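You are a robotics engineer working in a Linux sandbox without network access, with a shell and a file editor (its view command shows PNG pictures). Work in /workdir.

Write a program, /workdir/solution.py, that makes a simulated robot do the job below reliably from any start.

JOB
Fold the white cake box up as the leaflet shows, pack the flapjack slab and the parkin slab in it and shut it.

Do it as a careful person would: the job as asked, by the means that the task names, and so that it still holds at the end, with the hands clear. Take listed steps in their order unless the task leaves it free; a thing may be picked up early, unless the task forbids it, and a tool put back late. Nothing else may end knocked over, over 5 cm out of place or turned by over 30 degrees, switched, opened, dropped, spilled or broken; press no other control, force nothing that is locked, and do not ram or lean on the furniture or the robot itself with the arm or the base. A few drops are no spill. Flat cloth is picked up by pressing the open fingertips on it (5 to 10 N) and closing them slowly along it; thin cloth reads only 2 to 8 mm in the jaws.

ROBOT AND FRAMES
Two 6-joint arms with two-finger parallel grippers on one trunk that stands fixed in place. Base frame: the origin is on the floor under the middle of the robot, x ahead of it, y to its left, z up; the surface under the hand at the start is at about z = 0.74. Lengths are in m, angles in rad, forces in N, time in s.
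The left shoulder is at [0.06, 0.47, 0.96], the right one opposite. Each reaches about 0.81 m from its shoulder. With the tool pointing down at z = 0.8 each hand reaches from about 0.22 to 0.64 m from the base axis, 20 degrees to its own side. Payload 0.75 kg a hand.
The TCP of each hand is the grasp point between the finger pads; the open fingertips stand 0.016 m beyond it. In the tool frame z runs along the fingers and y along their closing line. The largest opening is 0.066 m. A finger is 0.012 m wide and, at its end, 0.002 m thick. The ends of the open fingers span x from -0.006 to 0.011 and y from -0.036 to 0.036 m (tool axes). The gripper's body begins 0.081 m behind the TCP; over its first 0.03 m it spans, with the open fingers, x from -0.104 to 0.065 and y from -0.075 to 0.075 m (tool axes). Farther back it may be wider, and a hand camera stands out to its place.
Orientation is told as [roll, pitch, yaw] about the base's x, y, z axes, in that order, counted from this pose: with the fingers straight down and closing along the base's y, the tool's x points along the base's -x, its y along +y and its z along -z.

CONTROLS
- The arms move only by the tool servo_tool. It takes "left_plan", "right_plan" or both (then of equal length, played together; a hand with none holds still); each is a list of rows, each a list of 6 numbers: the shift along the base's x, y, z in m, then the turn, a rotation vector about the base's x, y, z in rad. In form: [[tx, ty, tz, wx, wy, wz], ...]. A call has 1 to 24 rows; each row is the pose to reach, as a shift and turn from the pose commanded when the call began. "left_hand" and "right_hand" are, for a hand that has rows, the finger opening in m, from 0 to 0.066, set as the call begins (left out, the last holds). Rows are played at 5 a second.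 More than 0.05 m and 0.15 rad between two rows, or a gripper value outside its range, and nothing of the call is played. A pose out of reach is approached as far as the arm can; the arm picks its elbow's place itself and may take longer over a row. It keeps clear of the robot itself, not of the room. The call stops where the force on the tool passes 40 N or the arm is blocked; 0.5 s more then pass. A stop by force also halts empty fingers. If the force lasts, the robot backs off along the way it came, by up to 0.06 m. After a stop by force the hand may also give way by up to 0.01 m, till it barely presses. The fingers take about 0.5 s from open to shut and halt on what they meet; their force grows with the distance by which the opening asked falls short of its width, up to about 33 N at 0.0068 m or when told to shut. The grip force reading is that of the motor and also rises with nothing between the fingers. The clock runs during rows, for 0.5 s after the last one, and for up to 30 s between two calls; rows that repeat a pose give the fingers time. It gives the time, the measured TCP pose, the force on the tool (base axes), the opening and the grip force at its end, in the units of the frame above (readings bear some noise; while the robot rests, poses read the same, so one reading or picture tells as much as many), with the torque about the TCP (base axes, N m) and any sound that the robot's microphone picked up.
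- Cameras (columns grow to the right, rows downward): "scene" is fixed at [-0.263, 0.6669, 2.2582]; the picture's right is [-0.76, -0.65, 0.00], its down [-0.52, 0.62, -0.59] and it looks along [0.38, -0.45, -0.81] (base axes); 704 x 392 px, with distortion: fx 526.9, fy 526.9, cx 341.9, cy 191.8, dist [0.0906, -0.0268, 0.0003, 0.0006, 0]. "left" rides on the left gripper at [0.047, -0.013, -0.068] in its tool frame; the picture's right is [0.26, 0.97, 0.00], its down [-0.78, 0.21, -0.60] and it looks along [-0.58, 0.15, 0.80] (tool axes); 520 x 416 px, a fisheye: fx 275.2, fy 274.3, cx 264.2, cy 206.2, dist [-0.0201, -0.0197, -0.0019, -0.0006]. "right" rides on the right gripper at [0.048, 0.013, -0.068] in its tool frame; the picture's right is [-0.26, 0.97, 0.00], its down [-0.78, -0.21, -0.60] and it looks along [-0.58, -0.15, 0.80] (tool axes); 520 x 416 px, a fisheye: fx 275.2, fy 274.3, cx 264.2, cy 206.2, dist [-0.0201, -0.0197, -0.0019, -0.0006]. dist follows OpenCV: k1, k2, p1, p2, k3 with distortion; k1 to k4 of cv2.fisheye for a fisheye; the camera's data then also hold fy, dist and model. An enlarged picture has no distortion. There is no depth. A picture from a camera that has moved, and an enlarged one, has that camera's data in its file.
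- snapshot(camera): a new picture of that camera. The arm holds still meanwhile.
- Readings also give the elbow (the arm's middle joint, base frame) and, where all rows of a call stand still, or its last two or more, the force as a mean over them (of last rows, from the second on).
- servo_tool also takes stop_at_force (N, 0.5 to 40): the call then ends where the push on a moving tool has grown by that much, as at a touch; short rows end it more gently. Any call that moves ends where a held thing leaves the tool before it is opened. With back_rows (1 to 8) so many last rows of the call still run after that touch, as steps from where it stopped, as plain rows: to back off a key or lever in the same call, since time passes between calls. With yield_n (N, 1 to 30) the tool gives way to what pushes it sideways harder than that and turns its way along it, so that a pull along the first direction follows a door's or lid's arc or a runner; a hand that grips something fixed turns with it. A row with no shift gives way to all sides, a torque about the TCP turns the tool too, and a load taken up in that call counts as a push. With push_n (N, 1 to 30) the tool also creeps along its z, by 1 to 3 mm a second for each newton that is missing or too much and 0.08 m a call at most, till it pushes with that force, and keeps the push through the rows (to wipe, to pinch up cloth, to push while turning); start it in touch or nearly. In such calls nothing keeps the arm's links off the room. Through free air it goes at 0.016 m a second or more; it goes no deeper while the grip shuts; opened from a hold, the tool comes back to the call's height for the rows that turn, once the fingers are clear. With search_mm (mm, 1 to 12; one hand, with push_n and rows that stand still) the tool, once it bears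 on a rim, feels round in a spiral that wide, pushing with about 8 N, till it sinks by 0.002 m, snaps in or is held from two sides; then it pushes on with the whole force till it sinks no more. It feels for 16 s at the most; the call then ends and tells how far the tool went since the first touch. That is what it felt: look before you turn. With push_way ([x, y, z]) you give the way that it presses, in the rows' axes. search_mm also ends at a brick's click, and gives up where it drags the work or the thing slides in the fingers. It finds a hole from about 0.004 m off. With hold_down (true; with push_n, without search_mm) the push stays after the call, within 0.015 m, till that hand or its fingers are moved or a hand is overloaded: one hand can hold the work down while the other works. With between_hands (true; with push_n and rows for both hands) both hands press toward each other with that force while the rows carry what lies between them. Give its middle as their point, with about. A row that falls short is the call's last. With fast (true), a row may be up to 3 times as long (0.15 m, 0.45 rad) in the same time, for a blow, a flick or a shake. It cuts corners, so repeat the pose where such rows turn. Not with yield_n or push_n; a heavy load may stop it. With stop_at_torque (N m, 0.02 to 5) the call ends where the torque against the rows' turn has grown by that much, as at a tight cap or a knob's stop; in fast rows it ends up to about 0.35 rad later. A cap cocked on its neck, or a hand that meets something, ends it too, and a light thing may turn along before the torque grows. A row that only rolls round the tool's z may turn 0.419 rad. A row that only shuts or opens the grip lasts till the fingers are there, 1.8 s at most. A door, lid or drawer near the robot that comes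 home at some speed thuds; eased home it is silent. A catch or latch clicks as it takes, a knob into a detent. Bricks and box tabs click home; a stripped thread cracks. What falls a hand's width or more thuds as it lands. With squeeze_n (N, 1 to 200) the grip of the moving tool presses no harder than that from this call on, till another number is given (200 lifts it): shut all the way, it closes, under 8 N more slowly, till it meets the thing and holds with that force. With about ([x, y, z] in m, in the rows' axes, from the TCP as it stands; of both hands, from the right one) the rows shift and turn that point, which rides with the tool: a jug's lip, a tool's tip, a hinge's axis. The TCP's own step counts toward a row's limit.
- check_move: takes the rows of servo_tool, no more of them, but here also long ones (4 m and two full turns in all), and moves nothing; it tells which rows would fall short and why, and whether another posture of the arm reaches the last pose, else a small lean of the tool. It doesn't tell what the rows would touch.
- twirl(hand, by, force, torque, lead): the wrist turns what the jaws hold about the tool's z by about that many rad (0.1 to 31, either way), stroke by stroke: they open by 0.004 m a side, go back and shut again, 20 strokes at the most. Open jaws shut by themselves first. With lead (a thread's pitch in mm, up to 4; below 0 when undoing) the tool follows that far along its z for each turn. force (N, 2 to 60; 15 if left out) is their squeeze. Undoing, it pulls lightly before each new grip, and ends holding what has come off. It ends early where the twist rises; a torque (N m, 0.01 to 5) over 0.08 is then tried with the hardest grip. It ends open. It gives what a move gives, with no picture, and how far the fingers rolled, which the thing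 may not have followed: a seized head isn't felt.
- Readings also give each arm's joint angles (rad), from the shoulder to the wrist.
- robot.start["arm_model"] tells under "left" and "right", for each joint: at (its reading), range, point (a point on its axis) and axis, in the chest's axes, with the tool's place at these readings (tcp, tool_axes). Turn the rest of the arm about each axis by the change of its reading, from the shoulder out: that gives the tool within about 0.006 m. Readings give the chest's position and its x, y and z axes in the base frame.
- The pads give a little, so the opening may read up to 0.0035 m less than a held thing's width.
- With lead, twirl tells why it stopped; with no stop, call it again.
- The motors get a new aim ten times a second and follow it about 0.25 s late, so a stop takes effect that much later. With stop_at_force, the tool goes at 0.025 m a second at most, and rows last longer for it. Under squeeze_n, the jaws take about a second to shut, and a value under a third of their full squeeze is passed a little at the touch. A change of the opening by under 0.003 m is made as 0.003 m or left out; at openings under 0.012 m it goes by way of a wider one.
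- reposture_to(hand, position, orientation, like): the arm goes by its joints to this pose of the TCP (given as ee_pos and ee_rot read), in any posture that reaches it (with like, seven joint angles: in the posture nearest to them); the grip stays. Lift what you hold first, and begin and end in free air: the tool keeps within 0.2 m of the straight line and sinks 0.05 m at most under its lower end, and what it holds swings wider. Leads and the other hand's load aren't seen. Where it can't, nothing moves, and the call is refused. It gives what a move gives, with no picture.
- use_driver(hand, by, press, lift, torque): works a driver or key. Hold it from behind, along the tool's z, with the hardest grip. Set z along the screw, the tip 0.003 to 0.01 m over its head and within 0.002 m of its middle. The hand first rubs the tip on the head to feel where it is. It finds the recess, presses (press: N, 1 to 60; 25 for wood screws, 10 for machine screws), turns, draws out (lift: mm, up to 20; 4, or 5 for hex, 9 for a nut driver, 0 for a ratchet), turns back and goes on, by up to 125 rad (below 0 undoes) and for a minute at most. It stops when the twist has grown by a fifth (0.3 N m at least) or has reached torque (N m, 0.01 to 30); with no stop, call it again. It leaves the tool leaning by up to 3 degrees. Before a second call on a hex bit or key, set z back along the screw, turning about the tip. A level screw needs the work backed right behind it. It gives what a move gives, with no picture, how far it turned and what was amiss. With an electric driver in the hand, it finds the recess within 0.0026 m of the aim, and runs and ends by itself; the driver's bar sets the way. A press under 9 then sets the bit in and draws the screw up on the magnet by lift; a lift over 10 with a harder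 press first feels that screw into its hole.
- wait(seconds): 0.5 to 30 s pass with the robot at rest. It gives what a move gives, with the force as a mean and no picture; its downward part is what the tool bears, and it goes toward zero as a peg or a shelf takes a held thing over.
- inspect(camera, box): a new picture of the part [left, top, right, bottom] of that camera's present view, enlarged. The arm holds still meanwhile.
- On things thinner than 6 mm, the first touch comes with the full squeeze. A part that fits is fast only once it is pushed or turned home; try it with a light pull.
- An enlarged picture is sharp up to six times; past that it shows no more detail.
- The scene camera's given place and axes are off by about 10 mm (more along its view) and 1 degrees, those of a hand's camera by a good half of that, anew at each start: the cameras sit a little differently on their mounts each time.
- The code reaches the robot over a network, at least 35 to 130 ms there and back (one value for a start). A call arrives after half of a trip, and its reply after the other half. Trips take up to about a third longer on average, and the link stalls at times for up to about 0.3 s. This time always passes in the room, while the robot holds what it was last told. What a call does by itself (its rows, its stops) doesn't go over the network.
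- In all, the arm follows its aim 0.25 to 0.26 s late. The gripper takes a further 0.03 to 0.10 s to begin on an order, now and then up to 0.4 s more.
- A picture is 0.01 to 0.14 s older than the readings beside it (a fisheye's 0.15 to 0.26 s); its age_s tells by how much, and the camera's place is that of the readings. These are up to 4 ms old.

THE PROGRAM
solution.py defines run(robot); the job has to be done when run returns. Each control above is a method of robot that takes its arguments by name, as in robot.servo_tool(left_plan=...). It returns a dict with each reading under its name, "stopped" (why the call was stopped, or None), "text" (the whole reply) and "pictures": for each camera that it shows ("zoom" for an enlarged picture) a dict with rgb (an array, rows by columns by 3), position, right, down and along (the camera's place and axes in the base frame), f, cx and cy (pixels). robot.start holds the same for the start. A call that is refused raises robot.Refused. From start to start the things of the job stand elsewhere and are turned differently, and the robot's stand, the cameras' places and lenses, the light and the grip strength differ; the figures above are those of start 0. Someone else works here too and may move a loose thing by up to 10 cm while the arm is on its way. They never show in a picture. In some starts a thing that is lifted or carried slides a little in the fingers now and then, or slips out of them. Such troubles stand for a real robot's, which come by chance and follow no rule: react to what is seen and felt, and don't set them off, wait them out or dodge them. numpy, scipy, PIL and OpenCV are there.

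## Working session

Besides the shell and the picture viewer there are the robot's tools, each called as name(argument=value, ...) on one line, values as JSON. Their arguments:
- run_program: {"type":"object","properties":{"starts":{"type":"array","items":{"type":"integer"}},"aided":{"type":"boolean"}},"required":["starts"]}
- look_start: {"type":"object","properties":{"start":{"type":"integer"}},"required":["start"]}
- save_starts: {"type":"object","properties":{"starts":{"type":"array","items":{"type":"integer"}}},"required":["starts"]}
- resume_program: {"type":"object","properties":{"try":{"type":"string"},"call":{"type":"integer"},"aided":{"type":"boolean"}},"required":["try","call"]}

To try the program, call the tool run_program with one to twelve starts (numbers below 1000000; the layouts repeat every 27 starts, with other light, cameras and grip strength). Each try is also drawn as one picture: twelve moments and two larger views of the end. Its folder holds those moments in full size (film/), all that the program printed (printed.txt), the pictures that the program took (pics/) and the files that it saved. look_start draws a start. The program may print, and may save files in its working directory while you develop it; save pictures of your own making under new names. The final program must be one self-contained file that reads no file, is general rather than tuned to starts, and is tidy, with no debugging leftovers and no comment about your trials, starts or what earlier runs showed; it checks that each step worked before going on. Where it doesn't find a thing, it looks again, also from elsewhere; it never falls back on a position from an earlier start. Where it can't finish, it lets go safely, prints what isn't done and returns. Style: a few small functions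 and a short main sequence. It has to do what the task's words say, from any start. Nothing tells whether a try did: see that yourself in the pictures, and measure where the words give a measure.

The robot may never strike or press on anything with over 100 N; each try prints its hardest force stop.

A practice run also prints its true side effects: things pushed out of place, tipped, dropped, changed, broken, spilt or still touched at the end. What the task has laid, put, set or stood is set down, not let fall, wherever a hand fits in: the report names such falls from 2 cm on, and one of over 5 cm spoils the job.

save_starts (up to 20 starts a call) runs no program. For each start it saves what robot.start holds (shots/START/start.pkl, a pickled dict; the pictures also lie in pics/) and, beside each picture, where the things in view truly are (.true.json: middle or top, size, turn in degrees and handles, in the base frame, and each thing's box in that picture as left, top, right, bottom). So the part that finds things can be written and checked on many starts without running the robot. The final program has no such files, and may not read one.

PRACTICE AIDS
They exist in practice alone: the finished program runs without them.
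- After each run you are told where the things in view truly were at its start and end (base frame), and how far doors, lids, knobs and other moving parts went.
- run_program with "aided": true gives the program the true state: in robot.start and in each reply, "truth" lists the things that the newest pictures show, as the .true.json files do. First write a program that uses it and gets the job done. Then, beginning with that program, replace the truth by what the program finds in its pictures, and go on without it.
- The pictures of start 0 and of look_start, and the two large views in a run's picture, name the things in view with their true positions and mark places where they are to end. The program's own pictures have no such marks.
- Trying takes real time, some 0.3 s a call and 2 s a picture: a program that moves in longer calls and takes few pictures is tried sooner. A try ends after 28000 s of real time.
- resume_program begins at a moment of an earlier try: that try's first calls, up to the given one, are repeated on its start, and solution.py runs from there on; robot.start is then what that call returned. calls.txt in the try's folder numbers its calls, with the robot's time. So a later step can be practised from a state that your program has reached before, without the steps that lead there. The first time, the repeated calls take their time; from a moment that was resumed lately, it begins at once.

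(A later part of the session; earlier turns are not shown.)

```bash
cd /workdir/dev; wc -l *.py | sort -n | tail -70; cat core.py
```

```text
    11 an2.py
    11 c9.py
    11 e18.py
    11 fr2.py
    11 ortho.py
    12 an5.py
    12 c7.py
    12 e24.py
    12 mk.py
    13 dev1.py
    13 e11.py
    13 e3.py
    13 e5.py
    14 fr3.py
    15 e1.py
    15 e14.py
    15 e28.py
    15 mont.py
    16 e13.py
    16 e17.py
    16 e4.py
    16 plot.py
    17 e21.py
    17 e26.py
    17 lid.py
    17 shape.py
    18 dev2.py
    18 e27.py
    18 e6.py
    18 e7.py
    18 slab.py
    19 e8.py
    19 e9.py
    19 ov.py
    20 c1.py
    20 c2.py
    20 e10.py
    20 fr.py
    22 c4.py
    22 e22.py
    24 an4.py
    24 pack.py
    25 e30.py
    27 an3.py
    28 lib.py
    30 g1.py
    31 c11.py
    31 e25.py
    31 fit3.py
    31 stiff.py
    32 drag.py
    32 e12.py
    35 c6.py
    35 fit2.py
    36 e2.py
    43 see.py
    49 fit1.py
    50 box.py
    50 fit0.py
    51 fing.py
    56 flat.py
    60 steps2.py
    73 chk.py
    88 dbg.py
    98 base.py
   100 track.py
   136 steps.py
   141 steps3.py
   402 core.py
  2591 total
import cv2
import numpy as np
from scipy.ndimage import map_coordinates
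from scipy.optimize import least_squares
from scipy.spatial.transform import Rotation

# Lengths are in mm throughout; they become metres only where the robot is called.
TABLE = 740.0
HANDS = ("left", "right")


class Failed(Exception):
    """A step could not be done."""


# ---------------------------------------------------------------- geometry

def vec(*a):
    return np.array(a, float)


def unit(v):
    return v / np.maximum(np.linalg.norm(v, axis=-1, keepdims=True), 1e-9)


def turn(w):
    """Rotation matrix of a rotation vector."""
    return cv2.Rodrigues(np.asarray(w, float))[0]


def turn_of(R):
    return Rotation.from_matrix(R).as_rotvec()


def rx(a):
    return turn((a, 0, 0))


def ry(a):
    return turn((0, a, 0))


def rz(a):
    return turn((0, 0, a))


def pose(R=np.eye(3), p=(0, 0, 0)):
    T = np.eye(4)
    T[:3, :3], T[:3, 3] = R, p
    return T


def nudge(x):
    """Small pose from a shift and a rotation vector."""
    return pose(turn(x[3:6]), x[:3])


def inv(T):
    return pose(T[:3, :3].T, -T[:3, :3].T @ T[:3, 3])


def put(T, points):
    return np.asarray(points, float) @ T[:3, :3].T + T[:3, 3]


def blend(A, B, t):
    w = turn_of(B[:3, :3] @ A[:3, :3].T)
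    return pose(turn(w * t) @ A[:3, :3], A[:3, 3] + (B[:3, 3] - A[:3, 3]) * t)


def gap(A, B):
    """Distance and angle between two poses."""
    return np.linalg.norm(A[:3, 3] - B[:3, 3]), np.linalg.norm(turn_of(A[:3, :3] @ B[:3, :3].T))


def on_table(x, y, yaw):
    return pose(rz(yaw), (x, y, TABLE))


# ---------------------------------------------------------------- the arms

SIGN = {"left": -1, "right": 1}
SHOULDER = {"left": vec(60, 470, 960), "right": vec(60, -470, 960)}
UPPER_ARM, FOREARM, HAND = vec(59.55, 0, 300), 300.0, 199.7
JOINT_RANGE = np.array([[-3.05, 3.05], [-1.81, 1.22], [0.3, 3.1], [-3.05, 3.05], [-1.83, 2.19], [-3.05, 3.05]])
FLANGE = np.array([[0, 0, 1.0], [0, 1, 0], [-1, 0, 0]])
DOWN = np.diag([-1.0, 1, -1])
FRICTION = vec(0.003, 0.001, 0.001, 0.0025, 0.002, 0.004)  # how far an unloaded joint trails its aim, rad
LOAD_FRICTION = vec(0, 0.0014, 0.0019, 0, 0, 0)  # how much further for each N m that it bears
LOAD_SAG = vec(0, 0.0026, 0.0027, 0, 0, 0)  # how far it sags for each N m
STIFFNESS = vec(160, 265, 280, 40, 85, 20) * 1000  # N mm per rad
MOUNT = {"left": pose(turn((-0.5436, -0.4185, 1.264)), (47.5, -12.6, -67.6)),
         "right": pose(turn((-0.4483, -0.5823, 1.759)), (47.6, 12.7, -68.6))}
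OPEN = 66.0
FREE = (0, 0, 0)
REST = vec(0.9, 0.5, 1.2, 0, 0.6, 0)
TIP = vec(3.4, 0, 15)  # middle of the ends of the shut fingers, in the tool frame


def forward(hand, q):
    s = SIGN[hand]
    upper = rz(s * q[0]) @ ry(q[1])
    fore = upper @ ry(q[2] - np.pi / 2)
    R = fore @ rx(s * q[3]) @ ry(q[4]) @ rx(s * q[5])
    return pose(R @ FLANGE, SHOULDER[hand] + upper @ UPPER_ARM + FOREARM * fore[:, 0] + HAND * R[:, 0])


def inverse(hand, T, near=None):
    """Joint angles for a tool pose, with the wrist posture nearest to near; None if it is too far away."""
    s, length = SIGN[hand], np.linalg.norm(UPPER_ARM)
    w = T[:3, 3] - HAND * T[:3, 2] - SHOULDER[hand]
    heading, r, d = np.arctan2(w[1], w[0]), np.hypot(w[0], w[1]), np.linalg.norm(w)
    c = (length ** 2 + d * d - FOREARM ** 2) / (2 * length * d)
    if c >= 1:
        return None
    rise = np.arctan2(w[2], r) + np.arccos(c)
    shoulder = np.arctan2(UPPER_ARM[2], UPPER_ARM[0]) - rise
    pitch = -np.arctan2(w[2] - length * np.sin(rise), r - length * np.cos(rise))
    M = (rz(heading) @ ry(pitch)).T @ T[:3, :3] @ FLANGE.T
    q = vec(s * heading, shoulder, pitch - shoulder + np.pi / 2, s * np.arctan2(M[1, 0], -M[2, 0]),
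            np.arccos(np.clip(M[0, 0], -1, 1)), s * np.arctan2(M[0, 1], M[0, 2]))
    if near is None:
        return q
    return min([near + wrapped(o - near) for o in (q, flipped(q))], key=lambda o: np.abs(o - near).sum())


def wrapped(a):
    return (a + np.pi) % (2 * np.pi) - np.pi


def flipped(q):
    """The wrist's other posture for the same tool pose."""
    return wrapped(q * (1, 1, 1, 1, -1, 1) + (0, 0, 0, np.pi, 0, np.pi))


def weight_load(q):
    """Moments of the arm's own weight about its joints, N m."""
    pitch = q[1] + q[2] - np.pi / 2
    hand = np.cos(pitch) * np.cos(q[4]) - np.sin(pitch) * np.sin(q[4]) * np.cos(q[3])
    elbow = 3.7 * np.cos(pitch) + 0.62 * hand
    return vec(0, elbow + 0.0212 * (ry(q[1]) @ UPPER_ARM)[0], elbow, 0, 0, 0)


def joint_room(q):
    return -1 if q is None else min((q - JOINT_RANGE[:, 0]).min(), (JOINT_RANGE[:, 1] - q).min())


def lean(heading, tilt, roll=0):
    """Tool axes: fingers tilted from straight down toward a heading, then rolled (degrees)."""
    return rz(np.radians(heading)) @ ry(-np.radians(tilt)) @ DOWN @ rz(np.radians(roll))


def spin(T, point, axis, degrees):
    """The pose T turned about an axis through point."""
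    return pose(p=point) @ pose(turn(unit(vec(*axis)) * np.radians(degrees))) @ pose(p=-vec(*point)) @ T


def raised(T, height):
    return pose(p=(0, 0, height)) @ T


def backed(T, distance):
    """The tool pose drawn back along its fingers."""
    return T @ pose(p=(0, 0, -distance))


def tool_at(point, R, part=TIP):
    """Tool pose that has the given part of the tool at point."""
    return pose(R, np.asarray(point, float) - R @ part)


class Arm:
    """One arm: its calibration, its last command and the state of its joints' friction."""

    def __init__(self, hand, reading):
        self.hand = hand
        self.error = np.zeros(12)  # shift and turn of the shoulder, then the joints' offsets
        self.mount = MOUNT[hand]
        self.q = np.delete(reading[hand + "_joint angles"], 2)
        self.read(reading)
        self.restart()

    def read(self, reading):
        R = Rotation.from_euler("xyz", reading[self.hand + "_ee_rot"]).as_matrix() @ DOWN
        self.reading = pose(R, np.array(reading[self.hand + "_ee_pos"]) * 1000)
        joints = np.delete(reading[self.hand + "_joint angles"], 2)
        q = inverse(self.hand, self.reading, joints)
        self.q = joints if q is None else q
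        self.force = np.array(reading[self.hand + "_ft_force"])
        self.opening = reading[self.hand + "_opening"] * 1000

    def restart(self):
        self.command, self.aim = self.reading, self.q
        self.slack, self.sag, self.push = np.zeros(6), np.zeros(6), np.zeros(3)

    def footing(self, error):
        S = pose(p=SHOULDER[self.hand])
        return S @ nudge(error[:6]) @ inv(S)

    def tool(self, q=None, error=None):
        """True tool pose at these joint readings."""
        error = self.error if error is None else error
        return self.footing(error) @ forward(self.hand, (self.q if q is None else q) + error[6:])

    def joints(self, T, near=None):
        """Joint readings at which the tool is truly at T."""
        q = inverse(self.hand, inv(self.footing(self.error)) @ T, None if near is None else near + self.error[6:])
        return None if q is None else q - self.error[6:]

    def row(self, state, origin):
        """The servo row for a state (joint angles, push), leading the joints by their friction."""
        q, self.push = state[:6], state[6:]
        self.slack = np.clip(self.slack + (q - self.aim) / 0.002, -1, 1)
        return self.rest_row(q, origin)

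    def rest_row(self, q, origin):
        self.aim = q
        load = weight_load(q)
        lead = (FRICTION + LOAD_FRICTION * np.abs(load)) * self.slack - LOAD_SAG * load - self.sag
        self.command = forward(self.hand, q + lead + self.strain(q))
        return [*((self.command[:3, 3] - origin[:3, 3]) / 1000), *turn_of(self.command[:3, :3] @ origin[:3, :3].T)]

    def strain(self, q):
        """How far the joints must be led for the fingertips to press with the force self.push."""
        if not self.push.any():
            return 0
        tip = put(forward(self.hand, q), TIP)
        return vec(*[(put(forward(self.hand, q + d), TIP) - tip) @ self.push for d in np.eye(6) * 1e-4]) * 1e4 / STIFFNESS

    def learn_sag(self):
        """In free air: take what the joints fell short by as their sag."""
        self.sag = self.sag + self.q - self.aim
        self.aim = self.q


class Rig:
    """The robot, moved in true (calibrated) poses."""

    def __init__(self, robot):
        self.robot = robot
        self.arms = {h: Arm(h, robot.start) for h in HANDS}
        self.scene_error = np.eye(4)
        self.heard = ""

    def call(self, control, **arguments):
        reply = getattr(self.robot, control)(**arguments)
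        if "left_ee_pos" in reply:
            for arm in self.arms.values():
                arm.read(reply)
            self.heard += reply["text"]
        return reply

    def play(self, tracks, grips=None, rest=False, **options):
        """Run joint tracks (hand: list of joint angles) together; rest takes the lead off at the end."""
        count = max(map(len, tracks.values()))
        steps = list(range(count)) + [None] * rest
        for first in range(0, len(steps), 24):
            arguments = dict(options)
            for hand, track in tracks.items():
                arm, rows = self.arms[hand], []
                origin = arm.command
                for k in steps[first:first + 24]:
                    if k is None:
                        arm.slack = np.zeros(6)
                        rows.append(arm.rest_row(arm.aim, origin))
                    else:
                        rows.append(arm.row(track[min(k, len(track) - 1)], origin))
                arguments[hand + "_plan"] = rows
                if grips and hand in grips:
                    arguments[hand + "_hand"] = grips[hand] / 1000
            reply = self.call("servo_tool", **arguments)
            if reply["stopped"] or "out of reach" in reply["text"]:
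                for hand in tracks:
                    self.arms[hand].restart()
                return False
        return True

    def line(self, hand, stops, step):
        """Track along which the fingertips go straight from stop to stop; a stop is a pose or (pose, push)."""
        arm, P = self.arms[hand], pose(p=TIP)
        q, force, track = arm.aim, arm.push, []
        A = arm.tool(q) @ P
        for stop in stops:
            T, push = stop if isinstance(stop, tuple) else (stop, force)
            B, change = T @ P, vec(*push) - force
            distance, angle = gap(A, B)
            count = int(np.ceil(max(distance / step, angle / min(0.1, step / 60), np.linalg.norm(change) / 7, 0.5)))
            for t in (np.arange(count) + 1) / count:
                q = arm.joints(blend(A, B, t) @ inv(P), q)
                if joint_room(q) < 0:
                    raise Failed(f"the {hand} arm cannot reach its work")
                track.append(np.r_[q, force + change * t])
            A, force = B, force + change
        return track

    def swing(self, hand, T):
        """Track that goes straight in the joints' angles."""
        arm = self.arms[hand]
        q = arm.joints(T, arm.aim)
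        if joint_room(q) < 0:
            raise Failed(f"the {hand} arm cannot reach its work")
        path = [arm.tool(arm.aim + (q - arm.aim) * t) for t in np.linspace(0, 1, 13)]
        need = max(max(d / 33, a / 0.11) for d, a in map(gap, path, path[1:]))
        count = int(np.ceil(max(12 * need, np.abs(q - arm.aim).max() / 0.2, 1)))
        return [np.r_[arm.aim + (q - arm.aim) * (k + 1) / count, 0, 0, 0] for k in range(count)]

    def posture(self, hand, T, near=REST):
        """Go by the joints, through free air, to the posture for T that is nearest to near."""
        arm = self.arms[hand]
        q = arm.joints(T, near)
        if joint_room(q) < 0:
            raise Failed(f"the {hand} arm cannot reach its work")
        for detour in (None, 0, 1, -1):
            try:
                if detour is not None:
                    self.rejoint(hand, (arm.q + q) / 2 + vec(0.1 * detour, -0.12, 0, 0, 0, 0))
                return self.rejoint(hand, q)
            except self.robot.Refused:
                print('   REFUSED', hand, detour, np.degrees(arm.q), np.degrees(q))
        raise Failed(f"the {hand} arm finds no way to its work")

    def rejoint(self, hand, q):
        arm = self.arms[hand]
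        goal = forward(hand, q - LOAD_SAG * weight_load(q))
        self.call("reposture_to", hand=hand, position=list(goal[:3, 3] / 1000), like=list(np.insert(q, 2, 0)),
                  orientation=list(Rotation.from_matrix(goal[:3, :3] @ DOWN).as_euler("xyz")))
        arm.restart()
        arm.command, arm.aim = goal, q

    def move(self, hand, *stops, step=6.0, grip=None, hold=0, **options):
        track = self.line(hand, stops, step)
        return self.play({hand: track + track[-1:] * hold}, None if grip is None else {hand: grip}, **options)

    def settle(self, hand, T, within=1.0):
        """In free air: correct until the fingertips are at their goal."""
        arm = self.arms[hand]
        for _ in range(4):
            off = np.linalg.norm(put(arm.tool(), TIP) - put(T, TIP))
            if np.linalg.norm(arm.force) > 13:
                raise Failed(f"the {hand} hand has met something on its way")
            arm.learn_sag()
            if off < within:
                return
            self.move(hand, T, step=10, hold=2, rest=True)

    def reach(self, hand, *poses, step=25.0, grip=None, within=1.2):
        """Go through free air and end exactly at the last pose."""
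        self.move(hand, *[(T, FREE) for T in poses], step=step, grip=grip, hold=2, rest=True)
        self.settle(hand, poses[-1], within)

    def picture(self, camera, box=None):
        reply = self.call("snapshot", camera=camera) if box is None else self.call("inspect", camera=camera, box=box)
        view = View(reply["pictures"][camera if box is None else "zoom"])
        if camera == "scene":
            view.pose = view.given @ self.scene_error
        else:
            arm = self.arms[camera]
            view.q = inverse(camera, view.given @ inv(MOUNT[camera]), arm.q)
            view.pose = arm.tool(view.q) @ arm.mount
        return view


# ---------------------------------------------------------------- cameras

class View:
    """A picture with its camera's lens and pose."""

    def __init__(self, data):
        self.rgb = np.asarray(data["rgb"])
        self.given = pose(np.array([data["right"], data["down"], data["along"]]).T, np.array(data["position"]) * 1000)
        self.pose = self.given
        self.focal, self.centre = vec(data["f"], data.get("fy", data["f"])), vec(data["cx"], data["cy"])
        self.model, self.dist = data.get("model"), data.get("dist")
        self.smooth = cv2.GaussianBlur(self.rgb.astype(np.float32), (0, 0), 0.7)

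    def project(self, points, camera=None):
        Q = put(inv(self.pose if camera is None else camera), points)
        if self.model == "fisheye":
            r = np.hypot(Q[..., 0], Q[..., 1])
            a = np.minimum(np.arctan2(r, Q[..., 2]), 1.35)
            bent = a * np.polyval([*self.dist[::-1], 1], a * a)
            xy = Q[..., :2] * (bent / np.maximum(r, 1e-9))[..., None]
        else:
            xy = Q[..., :2] / np.maximum(Q[..., 2:], 1)
            if self.model == "radial":
                k1, k2, p1, p2, k3 = self.dist
                x, y = np.clip(xy[..., 0], -1.4, 1.4), np.clip(xy[..., 1], -1.0, 1.0)
                r2 = x * x + y * y
                s = 1 + r2 * (k1 + r2 * (k2 + r2 * k3))
                xy = np.stack([x * s + 2 * p1 * x * y + p2 * (r2 + 2 * x * x), y * s + p1 * (r2 + 2 * y * y) + 2 * p2 * x * y], -1)
        return xy * self.focal + self.centre

    def colours(self, pixels):
        """Colours at these pixels; NaN outside the picture."""
        at = [pixels[..., 1], pixels[..., 0]]
        return np.stack([map_coordinates(self.smooth[..., k], at, order=1, cval=np.nan) for k in range(3)], -1)

    def across(self, points, tangents, camera=None):
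        """Pixels of points on edges, and the edges' normals in the picture."""
        u = self.project(points, camera)
        t = unit(self.project(points + tangents, camera) - u)
        return u, np.c_[-t[:, 1], t[:, 0]]
```

```bash
cd /workdir/dev; cat box.py see.py track.py
```

```text
# ---------------------------------------------------------------- the box

CARD = 3.0
# Panels of the blank: parent, the way outward from the crease, the crease's place along that way, outline.
# The blank's x runs toward its far side and its y toward the lid; the near panels mirror the far ones.
PANELS = {
    "base": (None, (0, 0), 0, [(81.5, -76.5), (81.5, 76.5)]),
    "far side": ("base", (1, 0), 81.5, [(81.5, -73.3), (130, -73.3), (130, 73.3), (81.5, 73.3)]),
    "far front ear": ("far side", (0, -1), 73.3, [(84.7, -73.3), (84.7, -131.7), (118, -131.7), (128, -111.5), (128, -73.3)]),
    "far back ear": ("far side", (0, 1), 73.3, [(128, 73.3), (128, 108), (118, 127.3), (85, 127.3), (85, 73.3)]),
    "front wall": ("base", (0, -1), 76.5, [(83.3, -124.6), (83.3, -82), (82, -76.5)]),
    "wall top": ("front wall", (0, -1), 124.6, [(79, -131.3), (79, -124.6)]),
    "inner wall": ("wall top", (0, -1), 131.3, [(28.5, -176), (30.5, -179), (60.5, -179), (62.5, -176), (75.5, -176), (79, -131.3)]),
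    "back wall": ("base", (0, 1), 76.5, [(82, 76.5), (82, 124.7)]),
    "lid": ("back wall", (0, 1), 124.7, [(78.3, 124.7), (78.3, 130), (77, 130), (77, 259.7), (78.3, 259.7), (78.3, 267.8)]),
    "far wing": ("lid", (1, 0), 77, [(77, 130), (85.5, 131.3), (93.5, 136.5), (101.5, 145.5), (109.7, 158), (117.7, 173.7), (117.7, 244.5), (77, 260)]),
    "flap": ("lid", (0, 1), 267.8, [(72, 267.8), (61, 306.6)]),
}
for name, (parent, way, place, outline) in list(PANELS.items()):
    mirrored = np.array(outline)[::-1] * (-1, 1)
    if "far" in name:
        PANELS[name] = (parent, way, place, np.array(outline))
        PANELS[name.replace("far", "near")] = (parent.replace("far", "near"), (-way[0], way[1]), place, mirrored)
    else:
        PANELS[name] = (parent, way, place, np.r_[outline, mirrored])
CREASES = [name for name in PANELS if name != "base"]


class Box:
    """The blank's pose and how far each crease is folded (degrees)."""

    def __init__(self, T, angles=None):
        self.pose, self.angles = T, dict(angles or dict.fromkeys(CREASES, 0.0))

    def changed(self, T=None, angles=()):
        return Box(self.pose if T is None else T, {**self.angles, **dict(angles)})

    def place(self, name):
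        """Takes a panel's points from the flat blank to where they are now."""
        parent, (x, y), place, _ = PANELS[name]
        if parent is None:
            return self.pose
        return self.place(parent) @ spin(np.eye(4), (x * place, y * place, CARD / 2), (y, -x, 0), self.angles[name])


def hold(x, y, heading, roll=90):
    """Tool pose on the flat blank that holds the card by its faces, the fingertips at x, y."""
    return tool_at((x, y, CARD / 2), lean(heading, 90, roll))


# ---------------------------------------------------------------- edges

def peak(score, slope):
    """Index (with fraction) of the best score in each row."""
    k, i = np.clip(score.argmax(1), 1, score.shape[1] - 2), np.arange(len(score))
    a, b, c = slope[i, k - 1], slope[i, k], slope[i, k + 1]
    return k + np.clip(0.5 * (a - c) / np.minimum(a - 2 * b + c, -1e-3), -1, 1)


def fit(residuals, start, scale, soft):
    return least_squares(residuals, start, x_scale=scale, loss="cauchy", f_scale=soft, max_nfev=12).x


FINGER_EDGES = np.array([[18.27, 22.32, -33.87], [8.33, 1.77, 14.8], [8.33, 0, 14.8], [-1.53, -0.07, 14.8], [-24.26, 6.09, -49.71]])
MOUNT_SPREAD = vec(6, 6, 6, 0.007, 0.007, 0.007)


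def find_mount(arm, views):
    """The hand camera's true place on the gripper, from the outline of the open fingers."""
    points, tangents = [], []
    for s in (-1, 1):
        V = (FINGER_EDGES + (0, arm.opening / 2, 0)) * (1, s, 1)
        for a, ts in ((0, np.linspace(0.1, 0.95, 14)), (2, np.linspace(0.25, 0.75, 4)), (3, np.linspace(0.05, 0.85, 16))):
            points += [V[a] + (V[a + 1] - V[a]) * t for t in ts]
            tangents += [unit(V[a + 1] - V[a]) * s] * len(ts)
    points, tangents, x = np.array(points), np.array(tangents), np.zeros(6)

    def camera(x):
        return pose(turn(x[3:]) @ MOUNT[arm.hand][:3, :3], MOUNT[arm.hand][:3, 3] + x[:3])

    for span in (40, 30, 16, 8, 4, 3):
        u, n = views[0].across(points, tangents, camera(x))
        offsets = np.arange(-span - 1, span + 1.1, 0.5)
        light = np.max([np.nan_to_num(v.colours(u[:, None] + offsets[:, None] * n[:, None])).max(2) for v in views], 0)
        slope = light[:, 4:] - light[:, :-4]
        score = slope * (light[:, :-4] < 0.7 * light[:, 4:]) * (np.minimum.accumulate(light, 1)[:, :-4] < 70)
        found, good = u + (offsets[2] + peak(score, slope) / 2)[:, None] * n, score.max(1) > 20
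        x = fit(lambda x: np.r_[((views[0].project(points, camera(x)) - found) * n).sum(1)[good], x / MOUNT_SPREAD * span / 8],
                x, MOUNT_SPREAD, span / 5)
    miss = np.abs(((views[0].project(points, camera(x)) - found) * n).sum(1))
    return camera(x), np.mean(good & (miss < 0.7))


# ---------------------------------------------------------------- finding the box in pictures

SLOTS = [np.array([(26.5, -72), (26.5, -67.5), (63.5, -67.5), (63.5, -72)]) + (shift, 0) for shift in (0, -90)]


def along_outline(outline, spacing, inset):
    """Points along an anticlockwise outline, with their outward normals."""
    rows = []
    for a, b in zip(outline, np.roll(outline, -1, 0)):
        length = np.linalg.norm(b - a)
        for t in np.arange(inset, length - inset + 1e-6, spacing):
            rows.append([*(a + (b - a) * t / length), 0, (b[1] - a[1]) / length, (a[0] - b[0]) / length, 0])
    return np.array(rows).reshape(-1, 6)


RIMS = {name: along_outline(panel[3], 4, 3) for name, panel in PANELS.items()}
RIMS["base"] = np.concatenate([RIMS["base"]] + [along_outline(slot, 4, 2.2) for slot in SLOTS])
RIM = np.concatenate(list(RIMS.values()))
RIM_PANEL = np.concatenate([np.full(len(rim), k) for k, rim in enumerate(RIMS.values())])


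def places(box):
    return np.array([box.place(name) for name in PANELS])


def carry(frames, points):
    """Each point by its own frame."""
    return np.einsum("nij,nj->ni", frames[:, :3, :3], points) + frames[:, :3, 3]


def shadow(view, box, camera):
    """Which pixels the card covers."""
    def paint(name, outline, value):
        flat = along_outline(outline, 6, 0)[:, :3] + (0, 0, CARD / 2)
        cv2.fillPoly(mask, [np.int32(view.project(put(box.place(name), flat), camera) * 8)], value, shift=3)

    mask = np.zeros(view.rgb.shape[:2], np.uint8)
    paint("base", PANELS["base"][3], 1)
    for slot in SLOTS:
        paint("base", slot, 0)
    for name in CREASES:
        paint(name, PANELS[name][3], 1)
    return mask


def silhouette(view, box, camera):
    """The rim points that should stand against the background: index, flat point, pixel and outward normal."""
    frames = places(box)
    eye = np.array([put(inv(T), camera[:3, 3]) for T in frames])[RIM_PANEL]
    points = RIM[:, :3].copy()
    points[:, 2] = CARD * ((eye[:, 2] > CARD / 2) != (((eye - points) * RIM[:, 3:]).sum(1) > 0))
    frames = frames[RIM_PANEL]
    here = carry(frames, points)
    u, n = view.across(here, carry(frames, points + np.cross((0, 0, 1), RIM[:, 3:])) - here, camera)
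    n *= np.sign(((view.project(carry(frames, points + RIM[:, 3:]), camera) - u) * n).sum(1))[:, None]
    beyond = u[:, None] + vec(2, 4, 6)[:, None] * n[:, None]
    covered = map_coordinates(shadow(view, box, camera), [beyond[..., 1], beyond[..., 0]], order=0, cval=1).any(1)
    keep = np.flatnonzero(~covered & (unit(put(inv(camera), here))[:, 2] > 0.45))
    return keep, points[keep], u[keep], n[keep]


def card_edges(view, u, n, span):
    """Along each normal: offsets, and how much the picture there looks like a step from card to wood."""
    offsets = np.arange(-span - 2.5, span + 2.6, 0.5)
    colours = np.nan_to_num(view.colours(u[:, None] + offsets[:, None] * n[:, None]))
    red, blue = colours[..., 0], colours[..., 2]
    pale = blue / (red + 1)
    step = np.maximum(blue[:, 4:-6] - blue[:, 6:-4], 0) / (blue[:, :-10] + 1)
    likely = (pale[:, :-10] > 0.72) & (blue[:, :-10] > 70) & (pale[:, 10:] < 0.72) & (red[:, 10:] > 35) & (blue[:, 10:] < 0.75 * blue[:, :-10])
    return offsets[5:-5], (step * likely / 0.15) ** 2


def align(model, views, spread, blurs, x=None):
    """Fit model(x) -> (box, camera poses) to the card's edges in the views; spread is the prior's deviation.
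    Returns x, its deviation, and for each view the rim points that were looked for and those that were found."""
    x = np.zeros(len(spread)) if x is None else x
    for blur in blurs:
        box, cameras = model(x)
        trials = [(places(b), c) for b, c in (model(x + d) for d in np.diag(spread * 0.01))]
        lines = []
        for k, view in enumerate(views):
            index, points, u, n = silhouette(view, box, cameras[k])
            J = np.array([((view.project(carry(f[RIM_PANEL[index]], points), c[k]) - u) * n).sum(1) for f, c in trials]).T * 100
            offsets, likely = card_edges(view, u, n, np.ceil(3 * blur + 1))
            lines.append((index, J, likely))
        J, likely = np.concatenate([l[1] for l in lines]), np.concatenate([l[2] for l in lines])
        likely /= np.maximum(likely.sum(1, keepdims=True), 2)
        change = np.zeros(len(x))
        for _ in range(6):
            chance = likely * np.exp(-0.5 * ((offsets - (J @ change)[:, None]) / blur) ** 2)
            total = chance.sum(1)
            weight, target = total / (total + 0.05), chance @ offsets / (total + 1e-9)
            trust = J.T * weight / (1.5 * blur) ** 2
            information = trust @ J + np.eye(len(x))
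            change = np.linalg.solve(information, trust @ target - x / spread)
        x = x + change * spread
    found = np.split(weight > 0.5, np.cumsum([len(l[0]) for l in lines])[:-1])
    return x, np.sqrt(np.diag(np.linalg.inv(information))) * spread, [(l[0], l[0][f]) for l, f in zip(lines, found)]
```

```bash
cd /workdir/dev; cat steps.py steps2.py
```

```text
# ---------------------------------------------------------------- moves of a hand

FRONT, BACK = "right", "left"  # the hands at the box's front and at its lid
SHUT, HARD = 0.0, 200


def at(x, y, yaw, angles=None):
    return Box(on_table(x, y, np.radians(yaw)), angles)


def tipped(box, edge, degrees, angles=()):
    """The box tipped up about the line x = edge of its blank."""
    return box.changed(spin(box.pose, put(box.pose, (edge, 0, 0)), box.pose[:3, 1] * np.sign(edge), degrees), angles)


def down(force):
    return (0, 0, -force)


def path_of(name, grip, *stages):
    """Stops for a hand that holds a panel while the box goes through stages, each a box or (box, push)."""
    stages, stops = [s if isinstance(s, tuple) else (s, FREE) for s in stages], []
    for (a, push_a), (b, push_b) in zip(stages[:1] + stages, stages):
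        for t in np.arange(1, 5) / 4 if stops else [1]:
            box = Box(blend(a.pose, b.pose, t), {k: a.angles[k] + (b.angles[k] - a.angles[k]) * t for k in CREASES})
            stops.append((box.place(name) @ grip, vec(*push_a) * (1 - t) + vec(*push_b) * t))
    return stops


def wrist_for(arm, poses):
    """Of the wrist's two postures at the first pose, the one that keeps farther from the joints' ends along all."""
    def room(q):
        least = joint_room(q)
        for A, B in zip(poses, poses[1:]):
            for t in (0.25, 0.5, 0.75, 1):
                q = arm.joints(blend(A, B, t), q)
                least = min(least, joint_room(q))
        return least

    q = arm.joints(poses[0])
    if q is None:
        raise Failed(f"the {arm.hand} arm cannot reach its work")
    return max(q, flipped(q), key=room)


def park(rig, hand):
    """Stand a hand at its own end of the table, its camera toward the work."""
    rig.posture(hand, pose(lean(SIGN[hand] * 90, 30), (340, -SIGN[hand] * 340, 1040)))


def come(rig, hand, path, opening, back=35, up=90):
    """Bring a free hand to the start of a path: by its joints to above it, then down, then along its fingers."""
    poses = [stop[0] if isinstance(stop, tuple) else stop for stop in path]
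    T = poses[0]
    above = raised(backed(T, back), up)
    arm = rig.arms[hand]
    q = wrist_for(arm, [above, backed(T, back)] + poses)
    high = q - (0, np.clip((1000 - above[2, 3]) / 450, 0, 0.5), 0, 0, 0, 0)
    rig.posture(hand, arm.tool(high), high)
    rig.play({hand: rig.swing(hand, above)}, {hand: opening})
    rig.reach(hand, backed(T, back), grip=opening, step=18, within=2.5)
    rig.reach(hand, T, step=8)


def shut(rig, hand, squeeze=HARD):
    """Close the fingers where the hand stands; the opening that is left."""
    arm = rig.arms[hand]
    rig.move(hand, arm.tool(arm.aim), grip=SHUT, hold=4, squeeze_n=squeeze)
    return arm.opening


def leave(rig, hand, opening=50, back=55, up=70):
    """Open the fingers and draw the hand back along them, then up."""
    arm = rig.arms[hand]
    T = arm.tool(arm.aim)
    rig.move(hand, (T, FREE), grip=opening, hold=3)
    rig.move(hand, backed(T, back), raised(backed(T, back), up), step=15)


# ---------------------------------------------------------------- folding

def pinch_ear(rig, box, x, tilt):
    """Raise a front ear off the table: one fingertip presses it by its crease, the other lifts its end."""
    opening, inner = 58, vec(8.3 if tilt > 0 else -1.5, 29, 15)
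    T = box.pose @ tool_at((x, -78.5, CARD - 0.3), rx(np.radians(1.9)) @ lean(0, tilt), inner)
    rig.posture(FRONT, raised(T, 100), rig.arms[FRONT].joints(T, REST))
    rig.reach(FRONT, raised(T, 25), grip=opening, step=18, within=4)
    rig.reach(FRONT, raised(T, 7), step=6)
    rig.move(FRONT, T, (T, down(19)), step=4, hold=1);note(rig,FRONT,'pressed',inner)
    rig.move(FRONT, T, grip=42, squeeze_n=10, hold=5);note(rig,FRONT,'shut',inner)
    T = T @ pose(p=(0, (opening - rig.arms[FRONT].opening) / 2, 0))
    crease = put(box.pose, (0, -73.3, CARD / 2))
    rig.move(FRONT, *[(spin(T, crease, -box.pose[:3, 0], a), down(p)) for a, p in ((15, 19), (30, 17), (42, 14), (55, 12))], hold=12);note(rig,FRONT,'rolled',inner)
    T = rig.arms[FRONT].tool(rig.arms[FRONT].aim)
    rig.move(FRONT, (T, down(6)), grip=OPEN, hold=2)
    rig.move(FRONT, (raised(T, 8), FREE), raised(T, 100), step=15)


def roll_side(rig, helper, hand, showing, rolling):
    """The helper tips the blank up; the other hand takes the side that then sticks up and rolls it over till it sets."""
    come(rig, helper, showing, 52)
    shut(rig, helper);note(rig,helper,'shut',TIP,1)
    rig.move(helper, *showing, step=14)
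    come(rig, hand, rolling, 60, back=50, up=10);note(rig,hand,'at side',TIP,1)
    shut(rig, hand)
    leave(rig, helper, OPEN, back=60, up=10)
    park(rig, helper)
    rig.move(hand, *rolling[:13], step=8);note(rig,hand,'90',TIP,1)
    rig.move(hand, *rolling[13:-4], step=8)
    rig.call("wait", seconds=12);note(rig,hand,'top',TIP,1)
    rig.move(hand, *rolling[-4:], step=8)
    leave(rig, hand)
    park(rig, hand)


def fold_far_side(rig, box):
    box = box.changed(angles={"far front ear": 38})
    flat = at(345, 80, 0, box.angles)
    showing = path_of("far front ear", hold(107, -106, 90, 90), box, tipped(box, -130, 12), tipped(flat, -130, 40), tipped(flat, -130, 70))
    rolling = path_of("far side", hold(98, 38, 180, -90), *[
        (tipped(flat, -130, tip, {"far side": fold}), down(push))
        for tip, fold, push in ((68, 0, 0), (55, 30, 3), (30, 60, 3), (0, 90, 6), (0, 115, 7), (0, 139, 8), (0, 88, 2))])
    roll_side(rig, FRONT, BACK, showing, rolling)


def fold_near_side(rig, box):
    box = box.changed(angles={"near front ear": 42})
    flat = at(317, 15, 0, box.angles)
    showing = path_of("near front ear", hold(-107, -106, 110, 90), box, tipped(box, 118, 20), tipped(flat, 118, 42))
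    rolling = path_of("near side", hold(-98, 42, 0, 90), *[
        (tipped(at(x, y, 0, box.angles), 118, tip, {"near side": fold}), down(push))
        for x, y, tip, fold, push in ((317, 15, 40, 0, 0), (325, 30, 34, 32, 3), (345, 70, 18, 62, 3), (365, 110, 0, 90, 6),
                                      (365, 110, 0, 115, 7), (365, 110, 0, 139, 8), (365, 110, 0, 88, 2))])
    roll_side(rig, FRONT, BACK, showing, rolling)


def holding_side(box, angle):
    return path_of("near side", hold(-99, 15, -32, -90), box.changed(angles={"near side": angle}))[0][0]


def steady(rig, box, goal):
    """The back hand takes the near side, slides the box to goal and presses it down there."""
    path = [holding_side(box, box.angles["near side"]), holding_side(goal, 90)]
    come(rig, BACK, path, 40, back=50, up=30)
    shut(rig, BACK)
    rig.move(BACK, path[1], (path[1], down(12)), step=12)


def ear_sweep(box, name, R, top):
    """Stops for shut fingers that sweep an ear round by its top edge."""
    x, y = np.sign(PANELS[name][3][0])
    stops = []
    for angle in np.linspace(box.angles[name] - 15, top, 8):
        frame = box.changed(angles={name: angle}).place(name)
        point = put(frame, (x * 128, y * 103, -10.5))
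        stops.append((tool_at(point, box.pose[:3, :3] @ R, vec(2.4, 0, 1)), frame[:3, 2] * np.clip(angle / 40, 0, 3)))
    return stops


def fold_ear(rig, hand, box, name, R, top=135):
    stops = ear_sweep(box, name, R, top)
    come(rig, hand, stops, SHUT, back=0, up=50)
    rig.move(hand, *stops[1:], step=8)
    rig.call("wait", seconds=6);note(rig,hand,'swept',TIP,1)
    rig.move(hand, stops[5], (stops[4][0], FREE), raised(stops[4][0], 50), step=10)


def fold_front_ears(rig, box):
    goal = at(375, 10, 0, {**box.angles, "near side": 90})
    steady(rig, box, goal)
    for name, heading in (("far front ear", 90), ("near front ear", 115)):
        fold_ear(rig, FRONT, goal, name, lean(heading, 25))


def chain_stop(box, wall, roll, tilt, opening, force):
    """The inner fingertip on the inner wall, with the front wall and the two creases of its top at these angles."""
    frame = box.changed(angles={"front wall": wall, "wall top": roll, "inner wall": roll}).place("inner wall")
    R = box.pose[:3, :3] @ rx(np.radians(tilt)) @ DOWN
    return tool_at(put(frame, (0, -164, 0)), R, TIP + (0, opening / 2 + 1, 0)), frame[:3, 2] * force


def roll_front(rig, box):
    lifted = box.changed(spin(box.pose, put(box.pose, (0, 76.5, 0)), -box.pose[:3, 0], 9))
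    T = chain_stop(box, 0, 0, 48, 0, 0)[0]
    under = raised(T, 8)
    rig.move(BACK, (holding_side(box, 90), FREE), holding_side(lifted, 90))
    come(rig, FRONT, [box.pose @ pose(p=(0, -35, 0)) @ inv(box.pose) @ under, chain_stop(box, 90, 90, 0, 8, 0)], SHUT, back=15, up=60);note(rig,FRONT,'before',TIP,1)
    rig.move(FRONT, under, chain_stop(lifted, 20, 4, 48, 0, 1), step=8);note(rig,FRONT,'scooped',TIP,1)
    rig.play({BACK: rig.line(BACK, [holding_side(box, 90), (holding_side(box, 90), down(14))], 4),
              FRONT: rig.line(FRONT, [chain_stop(box, 45, 11, 42, 0, 3)], 6)});note(rig,FRONT,'lowered',TIP,1)
    rig.move(FRONT, chain_stop(box, 55, 14, 38, 44, 3), grip=44, step=9, hold=1)
    rig.move(FRONT, *[chain_stop(box, wall, roll, tilt, 44, force) for wall, roll, tilt, force in
                      ((75, 19, 30, 4), (90, 25, 24, 5), (91, 35, 18, 6), (91, 45, 12, 6), (90, 55, 5, 6))], step=5)
    rig.move(FRONT, chain_stop(box, 90, 65, 0, 35, 6), grip=35, squeeze_n=HARD, step=5)
```

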